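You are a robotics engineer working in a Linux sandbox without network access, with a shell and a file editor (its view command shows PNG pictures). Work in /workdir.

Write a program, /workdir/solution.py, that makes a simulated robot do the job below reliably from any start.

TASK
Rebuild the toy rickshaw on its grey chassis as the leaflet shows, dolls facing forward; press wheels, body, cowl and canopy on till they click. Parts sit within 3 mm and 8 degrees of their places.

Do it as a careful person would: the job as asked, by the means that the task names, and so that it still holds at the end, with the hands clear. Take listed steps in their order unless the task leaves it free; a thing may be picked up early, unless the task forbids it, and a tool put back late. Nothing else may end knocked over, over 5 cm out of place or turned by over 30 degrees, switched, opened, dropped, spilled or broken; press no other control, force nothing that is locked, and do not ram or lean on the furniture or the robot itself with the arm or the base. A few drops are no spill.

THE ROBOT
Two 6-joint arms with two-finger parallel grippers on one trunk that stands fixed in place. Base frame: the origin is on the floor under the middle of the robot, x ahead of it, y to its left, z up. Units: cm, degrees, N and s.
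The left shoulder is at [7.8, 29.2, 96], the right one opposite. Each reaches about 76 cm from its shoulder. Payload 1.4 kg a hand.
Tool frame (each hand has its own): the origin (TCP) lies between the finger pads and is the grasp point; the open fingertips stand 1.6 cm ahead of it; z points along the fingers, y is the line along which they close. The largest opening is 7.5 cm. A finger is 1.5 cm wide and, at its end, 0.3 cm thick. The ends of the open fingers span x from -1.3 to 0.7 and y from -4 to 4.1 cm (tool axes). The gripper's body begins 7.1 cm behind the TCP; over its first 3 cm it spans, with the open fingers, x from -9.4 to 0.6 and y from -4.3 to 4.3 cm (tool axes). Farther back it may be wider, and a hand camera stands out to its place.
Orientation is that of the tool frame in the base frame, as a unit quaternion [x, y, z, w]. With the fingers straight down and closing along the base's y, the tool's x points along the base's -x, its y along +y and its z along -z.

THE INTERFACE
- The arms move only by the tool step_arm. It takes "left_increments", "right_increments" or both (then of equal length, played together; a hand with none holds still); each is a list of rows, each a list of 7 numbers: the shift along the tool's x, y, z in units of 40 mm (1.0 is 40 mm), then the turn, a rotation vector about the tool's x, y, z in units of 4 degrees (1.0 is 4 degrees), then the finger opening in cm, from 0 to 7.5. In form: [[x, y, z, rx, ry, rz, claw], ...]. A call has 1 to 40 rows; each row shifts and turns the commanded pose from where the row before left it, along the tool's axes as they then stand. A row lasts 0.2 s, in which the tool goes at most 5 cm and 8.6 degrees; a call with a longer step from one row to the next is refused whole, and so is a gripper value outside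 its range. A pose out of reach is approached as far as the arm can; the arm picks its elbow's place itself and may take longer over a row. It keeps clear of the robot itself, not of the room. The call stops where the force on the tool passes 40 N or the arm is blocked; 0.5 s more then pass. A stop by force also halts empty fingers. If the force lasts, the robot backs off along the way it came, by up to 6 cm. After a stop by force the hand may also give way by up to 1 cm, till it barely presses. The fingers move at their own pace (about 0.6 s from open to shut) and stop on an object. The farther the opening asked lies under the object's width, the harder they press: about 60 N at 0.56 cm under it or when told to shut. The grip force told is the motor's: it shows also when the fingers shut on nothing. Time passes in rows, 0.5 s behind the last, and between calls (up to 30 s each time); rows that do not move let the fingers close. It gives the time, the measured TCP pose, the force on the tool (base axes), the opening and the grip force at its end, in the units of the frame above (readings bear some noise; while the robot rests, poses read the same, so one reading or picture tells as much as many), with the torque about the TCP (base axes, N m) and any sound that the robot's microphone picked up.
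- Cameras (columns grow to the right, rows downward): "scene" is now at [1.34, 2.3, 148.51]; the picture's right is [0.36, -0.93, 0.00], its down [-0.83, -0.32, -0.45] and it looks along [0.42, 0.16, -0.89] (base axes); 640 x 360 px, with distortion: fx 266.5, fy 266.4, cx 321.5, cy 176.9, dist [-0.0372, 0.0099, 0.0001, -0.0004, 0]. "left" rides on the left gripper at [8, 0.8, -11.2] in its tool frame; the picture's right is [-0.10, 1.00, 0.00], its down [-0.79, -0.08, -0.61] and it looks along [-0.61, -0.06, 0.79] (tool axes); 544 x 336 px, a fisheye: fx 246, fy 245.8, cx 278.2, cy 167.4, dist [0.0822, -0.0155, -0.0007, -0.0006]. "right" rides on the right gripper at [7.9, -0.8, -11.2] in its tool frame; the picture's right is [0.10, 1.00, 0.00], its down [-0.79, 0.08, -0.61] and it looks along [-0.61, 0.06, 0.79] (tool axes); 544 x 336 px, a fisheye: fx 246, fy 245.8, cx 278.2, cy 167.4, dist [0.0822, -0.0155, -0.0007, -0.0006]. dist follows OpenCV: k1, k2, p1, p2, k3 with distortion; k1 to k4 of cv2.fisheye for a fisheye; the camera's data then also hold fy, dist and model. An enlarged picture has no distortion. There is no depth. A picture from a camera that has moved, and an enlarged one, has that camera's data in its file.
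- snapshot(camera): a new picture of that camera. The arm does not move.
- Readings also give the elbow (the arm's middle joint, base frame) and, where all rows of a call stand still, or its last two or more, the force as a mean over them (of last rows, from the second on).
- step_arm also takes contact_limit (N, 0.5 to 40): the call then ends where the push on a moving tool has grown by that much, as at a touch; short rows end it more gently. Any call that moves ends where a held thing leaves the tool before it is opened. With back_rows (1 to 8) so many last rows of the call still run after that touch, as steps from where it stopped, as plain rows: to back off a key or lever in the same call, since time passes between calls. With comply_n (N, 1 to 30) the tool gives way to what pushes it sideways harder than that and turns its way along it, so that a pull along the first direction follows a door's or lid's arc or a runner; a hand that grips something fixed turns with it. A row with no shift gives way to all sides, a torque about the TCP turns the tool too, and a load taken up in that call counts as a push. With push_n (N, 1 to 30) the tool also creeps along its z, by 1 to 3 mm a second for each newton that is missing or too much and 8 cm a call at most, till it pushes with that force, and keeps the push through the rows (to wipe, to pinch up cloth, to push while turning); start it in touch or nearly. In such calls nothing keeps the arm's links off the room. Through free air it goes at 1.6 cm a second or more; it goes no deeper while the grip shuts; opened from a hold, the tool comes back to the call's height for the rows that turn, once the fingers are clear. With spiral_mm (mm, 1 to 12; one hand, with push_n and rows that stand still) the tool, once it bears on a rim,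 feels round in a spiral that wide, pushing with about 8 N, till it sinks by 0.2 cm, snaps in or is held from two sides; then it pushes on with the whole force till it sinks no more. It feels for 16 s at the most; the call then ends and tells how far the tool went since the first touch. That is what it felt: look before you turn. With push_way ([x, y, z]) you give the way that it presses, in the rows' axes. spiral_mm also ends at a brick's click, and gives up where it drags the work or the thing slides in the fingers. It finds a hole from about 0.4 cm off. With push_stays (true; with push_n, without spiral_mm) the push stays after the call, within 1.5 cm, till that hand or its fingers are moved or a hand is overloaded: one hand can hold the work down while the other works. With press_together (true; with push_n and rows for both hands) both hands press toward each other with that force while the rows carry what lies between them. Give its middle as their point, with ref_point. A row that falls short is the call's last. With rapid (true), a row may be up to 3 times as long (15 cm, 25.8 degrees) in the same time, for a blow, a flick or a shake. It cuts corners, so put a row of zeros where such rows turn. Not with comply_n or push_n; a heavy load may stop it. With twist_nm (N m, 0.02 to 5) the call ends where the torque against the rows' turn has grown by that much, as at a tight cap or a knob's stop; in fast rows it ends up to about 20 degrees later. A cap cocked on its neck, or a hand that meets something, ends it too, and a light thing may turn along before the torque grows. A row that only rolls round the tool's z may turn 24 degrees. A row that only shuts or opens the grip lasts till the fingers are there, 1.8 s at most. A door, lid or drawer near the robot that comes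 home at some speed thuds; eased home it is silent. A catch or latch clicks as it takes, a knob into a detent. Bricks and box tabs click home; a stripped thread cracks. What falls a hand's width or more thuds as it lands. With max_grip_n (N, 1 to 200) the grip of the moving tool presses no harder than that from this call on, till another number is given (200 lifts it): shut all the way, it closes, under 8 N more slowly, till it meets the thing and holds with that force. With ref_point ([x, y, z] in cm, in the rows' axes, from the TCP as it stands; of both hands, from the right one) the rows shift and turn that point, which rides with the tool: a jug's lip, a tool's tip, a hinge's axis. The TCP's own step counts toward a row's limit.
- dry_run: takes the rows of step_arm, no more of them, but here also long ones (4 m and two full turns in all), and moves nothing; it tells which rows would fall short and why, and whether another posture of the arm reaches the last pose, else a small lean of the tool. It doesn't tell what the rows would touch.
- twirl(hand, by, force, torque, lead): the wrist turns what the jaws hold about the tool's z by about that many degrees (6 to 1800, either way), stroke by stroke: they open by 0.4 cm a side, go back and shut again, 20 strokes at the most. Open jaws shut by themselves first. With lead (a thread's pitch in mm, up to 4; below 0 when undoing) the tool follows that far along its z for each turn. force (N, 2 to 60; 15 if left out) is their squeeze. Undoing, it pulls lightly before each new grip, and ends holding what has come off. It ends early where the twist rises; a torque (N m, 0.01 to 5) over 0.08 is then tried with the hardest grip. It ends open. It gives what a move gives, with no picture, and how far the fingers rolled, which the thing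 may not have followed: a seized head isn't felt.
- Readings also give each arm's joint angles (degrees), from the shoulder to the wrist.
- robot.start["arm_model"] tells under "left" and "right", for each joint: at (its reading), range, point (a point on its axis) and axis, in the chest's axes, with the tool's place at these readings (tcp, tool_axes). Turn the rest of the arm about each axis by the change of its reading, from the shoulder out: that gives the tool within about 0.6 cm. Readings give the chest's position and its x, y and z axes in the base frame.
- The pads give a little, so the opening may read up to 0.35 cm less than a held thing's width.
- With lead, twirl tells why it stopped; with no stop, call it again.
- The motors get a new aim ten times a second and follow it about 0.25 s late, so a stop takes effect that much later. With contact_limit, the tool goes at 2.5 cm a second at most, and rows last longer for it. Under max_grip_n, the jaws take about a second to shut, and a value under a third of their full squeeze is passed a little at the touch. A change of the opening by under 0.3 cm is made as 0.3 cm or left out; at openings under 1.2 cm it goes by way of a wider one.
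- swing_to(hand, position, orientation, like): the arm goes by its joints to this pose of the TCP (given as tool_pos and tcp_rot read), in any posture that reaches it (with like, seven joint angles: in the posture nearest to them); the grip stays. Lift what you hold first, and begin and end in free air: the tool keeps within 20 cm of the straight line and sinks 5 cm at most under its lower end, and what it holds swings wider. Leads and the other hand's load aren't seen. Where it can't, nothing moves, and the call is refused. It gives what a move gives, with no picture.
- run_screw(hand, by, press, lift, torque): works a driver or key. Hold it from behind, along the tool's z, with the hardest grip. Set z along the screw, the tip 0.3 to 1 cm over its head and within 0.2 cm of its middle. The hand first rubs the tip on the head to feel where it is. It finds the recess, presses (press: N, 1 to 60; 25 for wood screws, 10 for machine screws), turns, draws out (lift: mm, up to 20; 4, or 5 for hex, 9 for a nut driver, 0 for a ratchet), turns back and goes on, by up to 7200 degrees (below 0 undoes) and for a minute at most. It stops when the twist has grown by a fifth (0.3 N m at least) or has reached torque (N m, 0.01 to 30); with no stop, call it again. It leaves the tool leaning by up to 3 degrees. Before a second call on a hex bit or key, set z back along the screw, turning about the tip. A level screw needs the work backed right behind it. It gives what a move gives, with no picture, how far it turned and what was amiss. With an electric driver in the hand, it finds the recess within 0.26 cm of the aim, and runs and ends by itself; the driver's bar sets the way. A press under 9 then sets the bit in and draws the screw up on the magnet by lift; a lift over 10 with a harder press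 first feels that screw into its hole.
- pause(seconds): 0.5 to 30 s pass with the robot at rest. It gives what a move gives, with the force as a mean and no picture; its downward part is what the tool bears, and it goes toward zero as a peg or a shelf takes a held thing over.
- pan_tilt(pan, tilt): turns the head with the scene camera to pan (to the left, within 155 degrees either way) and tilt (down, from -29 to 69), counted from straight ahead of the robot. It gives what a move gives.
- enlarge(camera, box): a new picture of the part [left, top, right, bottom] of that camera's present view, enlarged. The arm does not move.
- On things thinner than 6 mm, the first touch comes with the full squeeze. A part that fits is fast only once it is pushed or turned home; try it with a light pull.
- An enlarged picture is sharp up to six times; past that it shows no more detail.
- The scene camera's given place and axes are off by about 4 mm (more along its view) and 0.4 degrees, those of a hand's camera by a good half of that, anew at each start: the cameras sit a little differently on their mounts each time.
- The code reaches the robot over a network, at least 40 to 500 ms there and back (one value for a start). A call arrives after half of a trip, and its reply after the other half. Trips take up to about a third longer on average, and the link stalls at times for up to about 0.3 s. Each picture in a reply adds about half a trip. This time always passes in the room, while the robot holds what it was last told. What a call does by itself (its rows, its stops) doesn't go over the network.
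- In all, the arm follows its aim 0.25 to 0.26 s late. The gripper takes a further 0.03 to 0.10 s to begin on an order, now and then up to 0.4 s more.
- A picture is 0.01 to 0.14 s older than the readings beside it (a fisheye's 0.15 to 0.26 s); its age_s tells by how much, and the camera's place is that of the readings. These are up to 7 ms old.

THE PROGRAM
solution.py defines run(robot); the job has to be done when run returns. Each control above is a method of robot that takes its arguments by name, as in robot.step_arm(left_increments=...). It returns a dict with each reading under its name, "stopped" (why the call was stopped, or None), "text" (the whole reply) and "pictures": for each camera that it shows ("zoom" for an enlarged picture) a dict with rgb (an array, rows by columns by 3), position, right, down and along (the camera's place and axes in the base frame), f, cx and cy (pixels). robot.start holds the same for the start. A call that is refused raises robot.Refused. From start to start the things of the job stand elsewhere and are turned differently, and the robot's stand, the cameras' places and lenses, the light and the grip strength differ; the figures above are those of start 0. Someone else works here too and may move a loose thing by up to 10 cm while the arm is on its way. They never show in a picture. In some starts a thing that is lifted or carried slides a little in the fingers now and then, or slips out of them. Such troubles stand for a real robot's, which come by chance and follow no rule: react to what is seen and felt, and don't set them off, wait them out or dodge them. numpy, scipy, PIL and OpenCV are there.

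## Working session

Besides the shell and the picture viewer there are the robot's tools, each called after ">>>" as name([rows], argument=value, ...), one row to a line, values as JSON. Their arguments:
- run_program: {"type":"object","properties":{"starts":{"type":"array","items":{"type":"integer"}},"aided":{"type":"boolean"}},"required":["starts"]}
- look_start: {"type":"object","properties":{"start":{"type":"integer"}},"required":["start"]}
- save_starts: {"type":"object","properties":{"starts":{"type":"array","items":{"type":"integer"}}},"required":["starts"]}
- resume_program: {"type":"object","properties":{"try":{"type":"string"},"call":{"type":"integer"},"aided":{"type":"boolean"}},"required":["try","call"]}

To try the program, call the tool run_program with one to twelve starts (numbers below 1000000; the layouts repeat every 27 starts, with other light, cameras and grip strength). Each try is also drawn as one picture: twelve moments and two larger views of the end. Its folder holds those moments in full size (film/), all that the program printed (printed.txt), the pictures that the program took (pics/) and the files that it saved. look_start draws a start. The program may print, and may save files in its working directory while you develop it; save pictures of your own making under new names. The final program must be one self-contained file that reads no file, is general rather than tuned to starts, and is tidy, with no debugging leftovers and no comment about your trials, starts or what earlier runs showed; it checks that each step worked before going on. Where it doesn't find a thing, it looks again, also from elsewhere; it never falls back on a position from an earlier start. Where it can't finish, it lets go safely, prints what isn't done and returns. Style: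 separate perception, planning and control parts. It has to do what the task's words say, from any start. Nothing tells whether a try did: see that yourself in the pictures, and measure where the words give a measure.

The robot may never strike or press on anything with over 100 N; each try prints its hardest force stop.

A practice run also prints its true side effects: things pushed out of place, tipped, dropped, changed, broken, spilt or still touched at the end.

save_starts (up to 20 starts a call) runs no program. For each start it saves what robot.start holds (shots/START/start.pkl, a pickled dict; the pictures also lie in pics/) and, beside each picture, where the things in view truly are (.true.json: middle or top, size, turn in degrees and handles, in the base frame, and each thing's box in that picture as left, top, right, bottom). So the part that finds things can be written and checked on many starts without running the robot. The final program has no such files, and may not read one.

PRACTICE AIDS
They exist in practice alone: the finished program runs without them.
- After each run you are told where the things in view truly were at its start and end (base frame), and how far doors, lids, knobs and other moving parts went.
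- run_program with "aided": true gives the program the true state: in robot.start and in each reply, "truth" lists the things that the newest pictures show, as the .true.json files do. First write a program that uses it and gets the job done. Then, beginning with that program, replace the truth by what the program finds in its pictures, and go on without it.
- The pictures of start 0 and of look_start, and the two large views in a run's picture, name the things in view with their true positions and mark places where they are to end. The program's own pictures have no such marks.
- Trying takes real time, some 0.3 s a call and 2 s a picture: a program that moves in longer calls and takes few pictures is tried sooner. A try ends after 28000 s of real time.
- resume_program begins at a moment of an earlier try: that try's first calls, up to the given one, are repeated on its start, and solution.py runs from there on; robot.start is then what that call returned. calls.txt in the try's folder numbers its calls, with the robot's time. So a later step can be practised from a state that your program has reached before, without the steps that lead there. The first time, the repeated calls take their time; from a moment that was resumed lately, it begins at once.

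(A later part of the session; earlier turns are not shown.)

```bash
cd /workdir; cat src/rig.py src/eyes.py
```

```text
import numpy as np
from geo import *
from kin import *
from belief import *
from parts import *
from plan import moved


class Trouble(Exception):
    """A step did not go as it should."""


class Thing(Frame):
    """Something with a shape that lies on the table, sits on another thing or is in a hand."""

    def __init__(self, rig, name, shape):
        super().__init__(rig.belief, None, np.eye(4), 0, 0)
        self.rig, self.name, self.shape = rig, name, shape
        self.found, self.failures = False, []
        rig.things.append(self)

    @property
    def middle(self):
        return apply(self.pose, self.shape.middle)

    @property
    def holder(self):
        """The hand that carries it, if any."""
        if isinstance(self.parent, Thing):
            return self.parent.holder
        return next((hand for hand in self.rig.hands if hand.tool is self.parent), None)

    @property
    def members(self):
        """The thing and all that sits on it."""
        return [self, *(m for thing in self.rig.things if thing.parent is self and thing.found for m in thing.members)]

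    def upright_frame(self):
        """A frame at its middle with the room's axes, in its own frame."""
        return inv(self.pose) @ pose(self.middle)

    def play(self, cm, degrees):
        """The covariance of a slide by about so much, between the pads or on what it stands on."""
        if isinstance(self.parent, Wrist):
            return spread((cm, cm / 5, cm), (degrees / 4, degrees, degrees / 4), inv(self.local))
        return spread((cm, cm, cm / 4), (degrees / 4, degrees / 4, degrees), self.upright_frame())

    def free_spin(self):
        """The turn of a round thing about its axis that lines its x-z plane up with how it lies or is held."""
        if not self.shape.round or not (self.holder or abs(self.pose[2, 2]) < 0.7):
            return np.eye(4)
        return turn("z", heading(self.local[1]) - 90 if self.holder else heading(self.pose[2]))

    def misses(self, hand, grasps):
        """What it costs that grasps like these have failed before."""
        return sum((4.0 * (who is hand) * ((angle_between(grasps, failed) < 20) & (norm((grasps - failed)[:, :3, 3]) < 1.2))
                    for who, failed in self.failures), np.zeros(len(grasps)))


class Hand:
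    """One arm with its gripper and camera. Poses given to it are true poses, as far as the belief knows them."""

    def __init__(self, rig, side):
        self.rig, self.side, start = rig, side, rig.reply
        self.chain, self.lens = Chain(start, side), Picture(start["pictures"][side])
        self.tool = Wrist(rig.belief, self.chain, *self.reading())
        self.camera = Frame(rig.belief, self.tool, inv(self.tool.read) @ self.lens.pose, 0.25, 0.3)
        self.aim, self.claw, self.gripped = self.tool.read, min(7.5, self.width), 0.0
        self.tool.shape = gripper(round(self.width, 2))

    def reading(self):
        reply = self.rig.reply
        read = pose(reply[self.side + "_tool_pos"], Rotation.from_quat(reply[self.side + "_tcp_rot"]).as_matrix())
        return read, np.array(reply[self.side + "_joint angles"])[JOINTS]

    @property
    def width(self):
        return self.rig.reply[self.side + "_width"]

    @property
    def force(self):
        return np.array(self.rig.reply[self.side + "_contact_force"])

    @property
    def joints(self):
        """The true joint angles."""
        return self.tool.true_joints

    @property
    def load(self):
        return next((thing for thing in self.rig.things if thing.parent is self.tool), None)

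    def load_spheres(self):
        if self.load is None:
            return None
        return np.vstack([moved(inv(self.tool.pose) @ member.pose, member.shape.skin) for member in self.load.members])

    def solve(self, goal):
        """The true joint angles of a pose, and how far the motors are from their ends there."""
        joints = self.chain.inverse(goal)
        return joints, self.chain.leeway(joints - np.degrees(self.tool.errors[:6]))

    def steps(self, poses, cm=4.0, degrees=8.0):
        """Steps that lead through poses by no more than so much each."""
        way = [self.tool.read, *map(self.tool.as_read, poses)]
        marks = np.cumsum([0] + [max(norm((b - a)[:3, 3]) / cm, angle_between(a, b) / degrees, 1e-6)
                                 for a, b in zip(way, way[1:])])
        stops = np.interp(np.linspace(0, marks[-1], int(np.ceil(marks[-1])) + 1), marks, np.arange(len(way)))
        legs = np.minimum(stops.astype(int), len(way) - 2)
        way = [blend(way[leg], way[leg + 1], stop - leg) for leg, stop in zip(legs, stops)]
        return [pose_twist(inv(a) @ b) for a, b in zip(way, way[1:])]

    def steps_to_aim(self, aim, cm=1.0):
        """Steps that bring the commanded pose to `aim`, wherever the tool is."""
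        count = int(max(norm((aim - self.aim)[:3, 3]) / cm, angle_between(aim, self.aim) / 6)) + 1
        way = [blend(self.aim, aim, s) for s in np.linspace(0, 1, count + 1)]
        return [pose_twist(inv(a) @ b) for a, b in zip(way, way[1:])]

    def move(self, *poses, cm=4.0, degrees=8.0, still=0, **options):
        return self.rig.drive({self: self.steps(poses, cm, degrees)}, still, **options)

    def miss(self, goal):
        return norm((goal - self.tool.pose)[:3, 3]) + angle_between(goal, self.tool.pose) / 40

    def settle(self, goal, within=0.07, tries=3):
        """Creeps up to a pose till the readings say that the tool is there, or it meets something."""
        free = self.force
        for _ in range(tries):
            if self.miss(goal) < within or norm(self.force - free) > 6 or self.move(goal, cm=1.5, degrees=4, contact_limit=10):
                return

    def grip(self, width):
        self.claw = min(width, 7.5)
        self.rig.drive({self: []}, 1)

    def picture(self, point=None, radius=None):
        """The whole view, or an enlarged picture of what lies within `radius` of a point."""
        if point is None:
            return Picture(self.rig.call("snapshot", camera=self.side)["pictures"][self.side])
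        local = apply(inv(self.camera.pose), point)
        half = np.clip(1.05 * self.lens.focal[0] * np.arctan(radius / norm(local)), 45, 167)
        middle = np.clip(self.lens.pixels(local), half, self.lens.size - half)
        box = [int(v) for v in (*(middle - half), *(middle + half))]
        return Picture(self.rig.call("enlarge", camera=self.side, box=box)["pictures"]["zoom"])


class Rig:
    """The robot, and what is believed about it and the things."""

    def __init__(self, robot):
        self.robot, self.reply, self.belief, self.things = robot, robot.start, Belief(), []
        self.hands = [Hand(self, side) for side in ("left", "right")]
        self.table = Frame(self.belief, None, shift(z=USUAL_TABLE_HEIGHT), (0, 0, 1.5), 0)
        self.site, self.clicks = None, 0

    def other(self, hand):
        return self.hands[hand is self.hands[0]]

    @property
    def level(self):
        return self.table.pose[2, 3]

    @property
    def scenery(self):
        return [*(thing for thing in self.things if thing.found), *(hand.tool for hand in self.hands)]

    def call(self, control, **arguments):
        try:
            reply = getattr(self.robot, control)(**arguments)
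        except self.robot.Refused as refusal:
            raise Trouble(f"{control} was refused: {refusal}")
        self.reply = {**self.reply, **reply}
        self.clicks += any(sound in str(reply.get("heard")) for sound in ("snap", "click"))
        for hand in self.hands:
            hand.tool.moved_to(*hand.reading())
            hand.tool.shape = gripper(round(hand.width, 2))
        return reply

    def drive(self, moves, still=0, **options):
        """Plays the steps of one hand or of both together, then some still rows. Tells why it stopped, if it did."""
        count, stopped = max(map(len, moves.values())) + still, None
        moves = {hand: np.vstack([*steps, np.zeros((count - len(steps), 6))]) for hand, steps in moves.items()}
        for start in range(0, count, 40):
            rows = {hand.side + "_increments": [[*row, float(hand.claw)] for row in (steps[start:start + 40] / ROW_UNITS).tolist()]
                    for hand, steps in moves.items()}
            stopped = self.call("step_arm", **rows, **options)["stopped"]
            for hand, steps in moves.items():
                hand.aim = hand.tool.read if stopped else functools.reduce(np.matmul, map(twist_pose, steps[start:start + 40]), hand.aim)
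            self._mind_loads(moves, stopped)
            if stopped:
                break
        return stopped

    def _mind_loads(self, moving, stopped):
        """Notes what has slipped out of a hand."""
        for hand in self.hands:
            thing = hand.load
            left = hand in moving and len(moving) == 1 and "left the tool" in str(stopped)
            if thing and hand.claw == 0 and (left or hand.width < max(hand.gripped - 0.9, hand.gripped / 2)):
                thing.attach(self.table)
                thing.found = False
                raise Trouble(f"the {thing.name} slipped out of the {hand.side} hand")


USUAL_TABLE_HEIGHT = 74.0
ROW_UNITS = np.repeat([4, np.radians(4)], 3)
import numpy as np
from geo import *
from rig import *
from plan import *


class Eyes:
    """Measures things in the hands' pictures and tells the belief."""

    def __init__(self, rig):
        self.rig = rig

    def others(self, hand, thing):
        view = inv(hand.camera.pose)
        return [(other.shape, view @ other.pose) for other in self.rig.scenery if other is not thing]

    def fit(self, picture, hand, thing, extra=0):
        doubt = self.rig.belief.doubt(hand.camera, thing) + FIT_NOISE + extra
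        return Fit(picture, thing.shape, inv(hand.camera.pose) @ thing.pose, doubt, self.others(hand, thing))

    def take_in(self, picture, hand, thing):
        """Fits a thing where it is believed to be, or else a little beside that.
        Tells whether it was seen there; None if it should be hidden."""
        fit = first = self.fit(picture, hand, thing)
        if fit.extent < 1.5:
            return None
        astray = isinstance(thing, Thing) and thing.holder is not hand
        leeway = (0.1, 2) if fit.surprise > 4 else None
        for cm, degrees in ((0.1, 2), (0.3, 5), (0.9, 12)):
            if fit.agreement < 0.85 and isinstance(thing, Thing):
                wobble = astray * spread(cm / 3, degrees / 6, inv(thing.pose) @ hand.tool.pose)
                second = self.fit(picture, hand, thing, thing.play(cm, degrees) + wobble)
                if second.agreement > max(fit.agreement + 0.08, 0.6) and second.extent > 0.7 * first.extent:
                    fit, leeway = second, (cm, degrees)
        if fit.agreement < 0.55 or fit.extent < 1.5:
            return False
        if leeway and isinstance(thing, Thing):
            thing.loosen(thing.play(*leeway))
            hand.tool.loosen(astray * leeway[0] / 3, astray * leeway[1] / 6)
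        self.rig.belief.absorb(hand.camera, thing, fit)
        return True

    def measure(self, hand, things, point=None, radius=None):
        """Takes an enlarged picture about the first thing, or a point, and tells which things were seen in it."""
        point = things[0].middle if point is None else point
        picture = hand.picture(point, radius or things[0].shape.reach + 1.5)
        return [self.take_in(picture, hand, thing) for thing in things]

    def know_fingers(self, hand):
        """Finds how the camera sits on the hand."""
        return self.measure(hand, [hand.tool], apply(hand.tool.pose, (0, 0, -0.5)), 6.5)[0]
```

```bash
cd /workdir; cat src/plan.py
```

```text
import functools
from collections import namedtuple
import numpy as np
from scipy.spatial import cKDTree
from scipy.spatial.distance import cdist
from geo import *
from parts import *


def _hand_spheres():
    """Spheres (x, y, z, radius) in the tool frame that stand for the shut hand, and how each moves as it opens."""
    sections, rows = np.array(FINGER_SECTIONS)[::-1], []
    for z in (1.48, 1.25, 0.95, 0.6, 0.2, -0.25, -0.8, -1.4, -2.1, -2.9, -3.8, -4.8, -5.9):
        xf, a, b, xb, c, d = (np.interp(z, sections[:, 0], column) for column in sections.T[1:])
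        for s in np.linspace(0, 1, 4 if z > 0.9 else 6):
            inner, outer = a + s * (c - a), b + s * (d - b)
            radius = (outer - inner) / 2
            x = xf - 0.7 * radius + s * (xb - xf + 1.4 * radius)
            rows += [(x, side * (inner + radius), z, radius - 0.03 * min(z, 0), side / 2) for side in (-1, 1)]
    rows += [(x, y, -7.9, 1.9, 0) for x in np.linspace(-8.2, -0.5, 4) for y in np.linspace(-4.2, 4.2, 5)]
    rows += [(x, 0, -12.2, 1.5, 0) for x in (0, 2, 4, 6)]
    rows = np.array([*rows, (8.75, 0, -12.2, 3.0, 0), (-4.4, 0, -12.5, 4.0, 0), (-4.4, 0, -17, 5.0, 0)])
    return rows[:, :4], np.outer(rows[:, 4], (0, 1, 0, 0))


HAND, OPENING = _hand_spheres()


def moved(t, spheres):
    points = apply(t, spheres[..., :3])
    return np.concatenate([points, np.broadcast_to(spheres[..., 3:], (*points.shape[:-1], 1))], -1)


def hand_spheres(tools, width):
    return moved(tools, HAND + np.multiply.outer(width, OPENING))


def arm_spheres(hand, tools, joints, width, load=None):
    """Spheres in the room for an arm with its hand and the spheres that ride in it."""
    axes = hand.chain.forward(joints)[1]
    links = np.stack([axes[..., a, :] + s * (axes[..., a + 1, :] - axes[..., a, :])
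                      for a in (1, 2) for s in (0.25, 0.5, 0.75, 1)], -2)
    links = np.concatenate([links, np.full_like(links[..., :1], 5.5)], -1)
    return np.concatenate([hand_spheres(tools, width), links, *([] if load is None else [moved(tools, load)])], -2)


def lowest(spheres):
    return (spheres[..., 2] - spheres[..., 3]).min(-1)


def gap_between(spheres, others):
    """The gap between each of some sets of spheres and one other set."""
    flat = spheres.reshape(-1, 4)
    gaps = np.full(len(flat), 9.0)
    low, high = others[:, :3].min(0) - 13, others[:, :3].max(0) + 13
    near = np.all((flat[:, :3] > low) & (flat[:, :3] < high), 1)
    gaps[near] = (cdist(flat[near, :3], others[:, :3]) - others[:, 3]).min(1) - flat[near, 3]
    return gaps.reshape(spheres.shape[:-1]).min(-1)


def in_batches(function, tools, widths):
    widths = np.broadcast_to(widths, len(tools))
    return np.concatenate([[], *(function(tools[i:i + 100], widths[i:i + 100]) for i in range(0, len(tools), 100))])


def penalty(room, ample, least):
    """The cost of having so much room: none if it is ample, endless under the least."""
    return np.where(room < least, np.inf, 4 * np.clip((ample - room) / (ample - least), 0, 1) ** 2)


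def reach_cost(hand, tools, *others):
    """How awkward it is for a hand to reach tool poses, and with each the poses that go with it."""
    return penalty(np.min([hand.solve(t)[1] for t in (tools, *others)], 0), 20, 3)


class Room:
    """What a hand has to keep clear of, as things stand now; with `alone`, the other arm is thought away."""

    def __init__(self, hand, ignore=(), alone=False):
        rig, mate = hand.rig, hand.rig.other(hand)
        self.hand, self.level = hand, rig.level
        self.placed = [(thing.shape, thing.pose) for thing in rig.things if thing.found and thing not in ignore
                       and thing.holder is not hand and not (alone and thing.holder)]
        self.mate = None if alone else arm_spheres(mate, mate.tool.pose, mate.joints, mate.width)
        self.load = hand.load_spheres()

    def gaps(self, tools, width, load=None, table=True):
        """The least clearance of the arm at each pose, up to 2 cm."""
        spheres = arm_spheres(self.hand, tools, self.hand.solve(tools)[0], width, load)
        flat = spheres[..., :3].reshape(-1, 3)
        low, high = flat.min(0), flat.max(0)
        gaps = [shape.gap(t, spheres) for shape, t in self.placed
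                if norm(apply(t, shape.middle) - np.clip(apply(t, shape.middle), low, high)) < shape.reach + 7]
        gaps.append(np.minimum(lowest(spheres) - self.level + (0 if table else 0.7), 2))
        return np.min(gaps if self.mate is None else [*gaps, gap_between(spheres, self.mate)], 0)

    def crowding(self, costs, tools, widths):
        """Adds to the finite costs of grasping at tool poses what the nearness of things costs."""
        costs, open_ = costs.copy(), np.flatnonzero(np.isfinite(costs))
        gaps = functools.partial(self.gaps, table=False)
        added = penalty(in_batches(gaps, tools[open_], widths[open_] + SPARE), 0.7, 0.02)
        tight = open_[added > 3]
        added[added > 3] = 3 + penalty(in_batches(gaps, tools[tight], widths[tight] + TIGHT), 0.7, -0.03)
        costs[open_] += added
        return costs

    def opening(self, tool, width):
        """How wide the fingers may open about something of this width."""
        return min(7.5, width + np.clip(SPARE + 2 * self.gaps(tool, width + SPARE, table=False) - 0.4, TIGHT, SPARE))

    def route(self, goal, width, margin=1.5):
        """Poses that lead clear of everything to `goal`, or None."""
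        hand = self.hand
        start, (end, leeway) = hand.joints, hand.solve(goal)
        if leeway < 0:
            return None
        ends = hand.chain.pose(np.array([start, end]))
        tight, low = self.gaps(ends, width, self.load), self.heights(ends, width)
        for vias in self._detours(start, end):
            corners = [start, *vias, end]
            poses = hand.chain.pose(np.vstack([np.linspace(a, b, 2 + int(np.abs(b - a) @ [1, 1, 0.8, 0.5, 0.4, 0.3] / 3))[1:]
                                               for a, b in zip(corners, corners[1:])]))
            needs = np.minimum(margin, np.min(tight - 0.1 + 0.2 * cdist(poses[:, :3, 3], ends[:, :3, 3]), 1))
            cruising = np.minimum(5, np.min(low - 2 + 0.5 * cdist(poses[:, :2, 3], ends[:, :2, 3]), 1))
            if np.all(self.heights(poses, width) > cruising) and all(
                    np.all(self.gaps(poses[part], width, self.load) >= needs[part]) for part in (slice(0, None, 6), slice(None))):
                return [*poses[:-1], goal]
        return None

    def heights(self, tools, width):
        """How far the hand and its load are over the table."""
        spheres = [hand_spheres(tools, width), *([] if self.load is None else [moved(tools, self.load)])]
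        return lowest(np.concatenate(spheres, -2)) - self.level

    def raised(self, joints, height):
        """Joint angles with the tool higher up, and nearer to the shoulder where it has to be."""
        t = self.hand.chain.pose(joints)
        inward = unit((self.hand.chain.base - t[:3, 3]) * [1, 1, 0])
        found, leeway = self.hand.solve(pose(np.outer([0, 2, 5, 9, 14], inward) + height * UP) @ t)
        return found[np.argmax(leeway > 1)] if leeway.max() > 1 else joints

    def drawn_back(self, joints, distance):
        found, leeway = self.hand.solve(self.hand.chain.pose(joints) @ shift(z=-distance))
        return found if leeway > 1 else joints

    def _detours(self, start, end):
        yield []
        for way in (3, 7, 14):
            for aside in (self.raised, self.drawn_back):
                first, last = aside(start, way), aside(end, way)
                yield from ([first], [last], [first, last])
        random = np.random.default_rng(0)
        for _ in range(80):
            first, last = (random.choice([self.raised, self.drawn_back])(q, random.uniform(2, 14)) for q in (start, end))
            middle = first + (last - first) * random.uniform(0, 1, 6) + random.normal(0, 1, 6) * [15, 0, 0, 0, 10, 20]
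            middle = self.raised(middle + [0, -random.uniform(0, 30), 0, 0, 0, 0], random.uniform(0, 8))
            if self.hand.chain.leeway(middle) > 2:
                yield [first, middle, last]


Grasps = namedtuple("Grasps", "pose width cost")  # tool poses in a thing's frame, with what belongs to each
SPARE, TIGHT = 1.0, 0.45  # by how much the fingers open wider than what they take, with room and without
PAD_GIVE = 0.09  # by how much the opening reads less than what is gripped
PAD_POINTS = [(0.25, 1.34, 5.0), (0.27, 1.22, 2.0), (-0.1, 1.22, 2.5), (0, 1.05, 1.0), (-0.12, 0.62, 0.3), (-0.25, 0.17, 0.0)]


@functools.lru_cache(maxsize=32)
def grasps_of(shape):
    """Every way to close the fingers on a shape's pinches without touching it elsewhere."""
    poses, widths, costs = [], [], []
    for middle, axis, width, cost in shape.pinches:
        for sign in (1, -1):
            closing = sign * direction(axis)
            first = pose(middle, frame_along(-UP if abs(closing[2]) < 0.5 else (1, 0, 0), closing))
            for x, z, shallowness in PAD_POINTS:
                poses += list(first @ turn("y", np.arange(0, 360, 9)) @ shift(-x, 0, -z))
                widths += [width] * 40
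                costs += [cost + shallowness] * 40
    poses, widths, costs = np.array(poses), np.array(widths), np.array(costs)
    free = in_batches(lambda tools, width: shape.gap(np.eye(4), hand_spheres(tools, width + 0.4)), poses, widths) > 0.05
    return Grasps(poses[free], widths[free], costs[free])


def present_grasp(thing):
    """The grasp in which a thing is held. It can be kept, but not be taken anew."""
    return Grasps(inv(thing.local)[None], np.array([thing.holder.width + PAD_GIVE]), np.array([np.inf]))


def lean(tools):
    """By how many degrees tools point away from straight down."""
    return angle_to(tools[..., :3, 2], -UP)


def visit_costs(hand, shape, grasps, places):
    """For each place and grasp, how awkward it is to have the hand there. At all places the shape lies alike."""
    support = apply(places[0], shape.corners)[:, 2].min()
    least = np.where(np.isfinite(grasps.cost), 0.04, -0.15)
    clear = np.flatnonzero(lowest(hand_spheres(places[0] @ grasps.pose, grasps.width + SPARE)) > support + least)
    costs = np.full((len(places), len(grasps.pose)), np.inf)
    for row, place in zip(costs, places):
        tools = place @ grasps.pose[clear]
        row[clear] = reach_cost(hand, tools, tools @ shift(z=-3), shift(z=2.5) @ tools) + (lean(tools) / 40) ** 2
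    return costs


Step = namedtuple("Step", "kind hand grasp width place")


class Ways:
    """Finds the cheapest chain of takes, puts and handovers that ends in a grasp fit for a purpose.
    `purpose(hand, grasps)` gives each grasp's cost for it. A state is a hand together with a grasp."""

    PUT, PASS = 6.0, 16.0

    def __init__(self, rig, thing, purpose, hands):
        self.rig, self.thing, self.hands = rig, thing, hands
        self.spin, self.holder = thing.free_spin(), thing.holder
        self.grasps = grasps_of(thing.shape)._replace(pose=self.spin @ grasps_of(thing.shape).pose)
        if self.holder:
            self.grasps = Grasps(*map(np.concatenate, zip(self.grasps, present_grasp(thing))))
        self.count = len(self.grasps.pose)
        self.grip_costs = np.concatenate([self.grasps.cost + thing.misses(hand, self.grasps.pose) for hand in hands])
        self.end_costs = np.concatenate([purpose(hand, self.grasps) for hand in hands])
        self.rooms = [Room(hand, thing.members, alone=True) for hand in hands]
        self.places, self.place_costs, self.visits = np.zeros((0, 4, 4)), np.zeros(0), np.zeros((0, len(self.grip_costs)))
        self.handy, self.passes, self.checked = [], None, set()
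        if self.holder:
            self.start = np.full(len(self.grip_costs), np.inf)
            self.start[(hands.index(self.holder) + 1) * self.count - 1] = 0
        else:
            self.start = self._crowded(thing.pose, self._visits(thing.pose[None])[0]) + self.grip_costs

    def next_step(self):
        """What to do now; None if there is no way."""
        for widen, good_enough in ((None, self.PUT + 3), (self._add_places, self.PASS + 12), (self._add_passes, np.inf)):
            if widen:
                widen()
            cost, states, vias = self._cheapest()
            while cost < good_enough and not self._confirm(states, vias):
                cost, states, vias = self._cheapest()
            if cost < good_enough:
                self.cost, self.plan = cost, (states, vias)
                if not self.holder or not vias:
                    return self._step("keep" if self.holder else "take", states[0])
                if vias[0] >= 0:
                    return self._step("put", states[0], self.places[vias[0]])
                return self._step("pass", states[1], self._meeting(*states[:2]))
        return None

    def _step(self, kind, state, place=None):
        hand, grasp = divmod(state, self.count)
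        return Step(kind, self.hands[hand], self.grasps.pose[grasp], self.grasps.width[grasp], place)

    def _visits(self, places):
        return np.hstack([visit_costs(hand, self.thing.shape, self.grasps, places) for hand in self.hands])

    def _crowded(self, place, costs):
        return np.concatenate([room.crowding(part, place @ self.grasps.pose, self.grasps.width)
                               for room, part in zip(self.rooms, costs.reshape(len(self.hands), -1))])

    def _add_places(self):
        for rest, steadiness in self.thing.shape.rests:
            places, costs = free_places(self.rig, self.thing, rest @ inv(self.spin)) if steadiness >= 8 else ([], [])
            if len(places):
                self.places, self.visits = np.r_[self.places, places], np.r_[self.visits, self._visits(places)]
                self.place_costs = np.r_[self.place_costs, costs + self.PUT + penalty(steadiness, 18, 8) / 2]

    def _add_passes(self):
        if len(self.hands) == 2:
            firm = np.flatnonzero(self.grasps.cost < 3.5)
            self.handy = np.union1d(np.random.default_rng(0).permutation(firm)[:500], [self.count - 1])
            along = self.grasps.pose[self.handy, :3, 2]
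            self.passes = np.where(along @ along.T < 0.3, self.PASS, np.inf)

    def _cheapest(self):
        """The cost, the states, and between them the places (-1 for a handover) of the best way, as far as known."""
        costs, trail, best, everyone = self.start, [], (np.inf, [], []), np.arange(len(self.start))
        for _ in range(4):
            states, vias = [int(np.argmin(costs + self.end_costs))], []
            if (costs + self.end_costs)[states[0]] < best[0]:
                cost = (costs + self.end_costs)[states[0]]
                for before, via in trail[::-1]:
                    states, vias = [int(before[states[0]]), *states], [int(via[states[0]]), *vias]
                best = cost, states, vias
            if not len(self.places) or costs.min() + self.PUT >= best[0]:
                break
            putting = self.visits + costs
            taking = self.visits + (putting.min(1) + self.place_costs)[:, None]
            via = taking.argmin(0)
            before, reached = putting.argmin(1)[via], taking[via, everyone]
            for giver in range(2 if len(self.handy) else 0):
                givers, takers = self.handy + giver * self.count, self.handy + (1 - giver) * self.count
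                passing = self.passes + costs[givers, None]
                better = passing.min(0) < reached[takers]
                takers = takers[better]
                reached[takers], before[takers], via[takers] = passing.min(0)[better], givers[passing.argmin(0)[better]], -1
            costs = reached + self.grip_costs
            trail.append((before, via))
        return best

    def _confirm(self, states, vias):
        """Looks closer at the first leg that was only thought to be free; tells whether all of them were known."""
        for giver, taker, via in zip(states, states[1:], vias):
            if via >= 0:
                if via not in self.checked:
                    self.checked.add(via)
                    self.visits[via] = self._crowded(self.places[via], self.visits[via])
                    return False
                continue
            pair = np.searchsorted(self.handy, [giver % self.count, taker % self.count])
            for grasp in pair:
                if (grasp,) not in self.checked:
                    self.checked.add((grasp,))
                    open_ = np.flatnonzero(np.isfinite(self.passes[grasp]))
                    poses, widths, _ = (column[self.handy] for column in self.grasps)
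                    gaps = gripper(round(widths[grasp] + 0.4, 1)).gap(poses[grasp], hand_spheres(poses[open_], widths[open_] + 0.5))
                    self.passes[grasp, open_] = self.passes[open_, grasp] = self.PASS + 2 * penalty(gaps, 0.9, 0.15)
                    return False
            if self._meeting(giver, taker) is None:
                self.passes[tuple(pair)] = np.inf
                return False
        return True

    def _meeting(self, *states):
        middle = pose(self.thing.shape.middle)
        sides = [(step.hand, inv(middle) @ step.grasp, step.width + SPARE) for step in (self._step(None, s) for s in states)]
        found = meeting(self.rig, *sides, 180, self.thing.shape.reach)
        return None if found is None else found[1] @ inv(middle)


def meeting(rig, first, second, slant, reach):
    """A place over the table where two hands can work on one thing, and its cost. Each side is a hand, its tool's
    pose in the frame that is sought, and its opening. That frame's z slants by so many degrees at most."""
    random, count = np.random.default_rng(0), 12000
    turns = turn("z", random.uniform(0, 360, count))
    turns = turns @ turn("x", np.degrees(np.arccos(random.uniform(np.cos(np.radians(slant)), 1, count))))
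    turns = turns @ turn("z", random.uniform(0, 360, count))
    offsets = random.uniform((-4, -10, 3), (12, 10, 24), (count, 3))
    frames = pose(rig.site[:3, 3] + offsets) @ turns
    costs = offsets[:, 2] / 4 + norm(offsets[:, :2]) / 8 + 2 * (angle_to(frames[:, :3, 2], UP) / slant) ** 2
    for hand, tool, _ in (first, second):
        frames, costs = frames[np.isfinite(costs)], costs[np.isfinite(costs)]
        costs = costs + 2 * penalty(np.min([hand.solve(frames @ tool @ shift(z=z))[1] for z in (0, -4)], 0), 25, 7)
    order = np.argsort(costs)[:min(120, np.isfinite(costs).sum())]
    ball = np.array([[0, 0, 0, reach]])
    for batch in (order[start:start + 15] for start in range(0, len(order), 15)):
        gaps = [Room(hand, alone=True).gaps(frames[batch] @ tool, width, moved(inv(tool), ball)) for hand, tool, width in (first, second)]
        for index in batch[np.min(gaps, 0) > 1.8]:
            arms = [arm_spheres(hand, frames[index] @ tool, hand.solve(frames[index] @ tool)[0], width)
                    for hand, tool, width in (first, second)]
            if min(gap_between(a[a[:, 3] > 1.4], b) for a, b in (arms, arms[::-1])) > 0.8:
                return costs[index], frames[index]
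    return None


SIGHTS = np.array([turn("z", azimuth) @ turn("y", 90 + dip) for dip in (12, 24, 36, 50, 65, 85)
                   for azimuth in range(0, 360, 15 if dip < 60 else 40)])


def viewpoints(hand, point, wish, distances, room):
    """Free poses of the tool from which its camera sees a point past the fingers, the best first.
    `wish(directions)` tells what each direction of sight costs; the later distances cost more."""
    sights, axes = SIGHTS[:, :3, 2], (SIGHTS @ (turn("z", np.arange(0, 360, 24)) @ turn("y", 21))[:, None])[..., :3, :3]
    tools = pose(point - np.multiply.outer(distances, sights)[:, None] - axes @ hand.camera.local[:3, 3], axes)
    joints, leeway = hand.solve(tools)
    costs = wish(sights) + penalty(leeway, 15, 3) + np.abs(joints - hand.joints) @ [1, 1, 0.7, 0.5, 0.5, 0.3] / 80
    costs += penalty(tools[..., 0, 3] - hand.chain.base[0], 20, 10)
    costs, tools = (costs + 1.2 * np.arange(len(distances))[:, None, None]).ravel(), tools.reshape(-1, 4, 4)
    order = np.argsort(costs)[:min(1500, np.isfinite(costs).sum())]
    for batch in (order[start:start + 40] for start in range(0, len(order), 40)):
        yield from tools[batch[room.gaps(tools[batch], hand.width, room.load) > 1.7]]


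def hidden(points, sights, placed):
    """For each direction of sight, the share of some points that shapes at their poses would hide."""
    lines = points[:, None] - np.multiply.outer(np.arange(1.0, 14, 0.7), sights).transpose(1, 0, 2)[:, None]
    lines = np.concatenate([lines, np.full_like(lines[..., :1], 0.2)], -1)
    return np.mean(np.min([shape.gap(t, lines, 0.1) for shape, t in placed], 0) < 0, 1)


GROUND = np.stack(np.meshgrid(np.arange(14.0, 100), np.arange(-65.0, 95), indexing="ij"), -1)


def on_ground(chart, points):
    """Looks points up in a chart that has a value for each point of the ground."""
    cells = np.clip(np.rint(points[..., :2] - GROUND[0, 0]).astype(int), 0, np.array(chart.shape) - 1)
    return chart[cells[..., 0], cells[..., 1]]


def free_room(rig, ignore):
    """Charts of how far the table's edge or the nearest thing is, and of where a tray is."""
    points, room, on_tray = np.dstack([GROUND, np.full(rig.ground.shape, rig.level)]), rig.ground, np.zeros(rig.ground.shape, bool)
    for thing in rig.things:
        if thing.found and not thing.holder and thing not in ignore:
            if thing.shape.reach < 15:
                gaps = cKDTree(apply(thing.pose, thing.shape.skin[:, :3])[:, :2]).query(GROUND)[0] - 0.5
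            else:
                beyond = np.abs(apply(inv(thing.pose), points)[..., :2]) - thing.shape.high[:2]
                gaps = norm(np.maximum(beyond, 0))
                if thing.shape is TRAY:
                    on_tray |= gaps == 0
                    gaps = np.maximum(gaps, -beyond.max(-1) - 0.8)
            room = np.minimum(room, gaps)
    return room, on_tray


def distances_out(rig, points):
    """How far points lie from each arm's base, along the table."""
    return np.array([norm((points - hand.chain.base)[..., :2]) for hand in rig.hands])


def free_frames(rig, thing, size, trays):
    """Level frames on the table or a tray, by spot and heading, and the room about a footprint of this half size."""
    room, on_tray = free_room(rig, thing.members)
    spots = GROUND[(room > size.min() + 1) & (trays | ~on_tray)]
    spots = np.column_stack([spots, rig.level + TRAY_FLOOR * on_ground(on_tray, spots)])
    spots = spots[distances_out(rig, spots).min(0) < 56]
    frames = pose(spots)[:, None] @ turn("z", np.arange(0, 360, 20))
    footprint = np.stack(np.meshgrid(*(np.linspace(-s, s, int(s / 1.3) + 2) for s in size), 0), -1).reshape(-1, 3)
    return frames, on_ground(room, apply(frames, footprint)).min(-1)


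def free_places(rig, thing, rest):
    """Where a thing can be laid in a rest, and the costs: for each heading, a place for both hands and one for each."""
    frames, room = free_frames(rig, thing, np.abs(apply(rest, thing.shape.corners)[:, :2]).max(0), True)
    stretch = np.maximum(np.abs(distances_out(rig, frames[..., :3, 3]) - 40) - 4, 0) / 3
    costs = penalty(room, 5, 1.2) + norm((frames - rig.site)[..., :3, 3]) / 30
    best = np.zeros(costs.shape, bool)
    for each in (*stretch, stretch.max(0)) if len(frames) else ():
        best[(costs + each).argmin(0), np.arange(costs.shape[1])] = True
    best &= np.isfinite(costs)
    return frames[best] @ rest, costs[best]


def sites(rig, chassis):
    """Level poses on the bare table for the middle of the vehicle, some for each heading, and their costs."""
    frames, room = free_frames(rig, chassis, np.array([8.2, 3.7]), False)
    distances = distances_out(rig, frames[..., :3, 3])
    costs = 2 * penalty(room, 7, 1.5) + (np.maximum(distances - 46, 0) + np.maximum(34 - distances, 0)).sum(0) / 2
    best = np.isfinite(costs) & (np.argsort(np.argsort(costs, 0), 0) < 8)
    return frames[best], costs[best]
```

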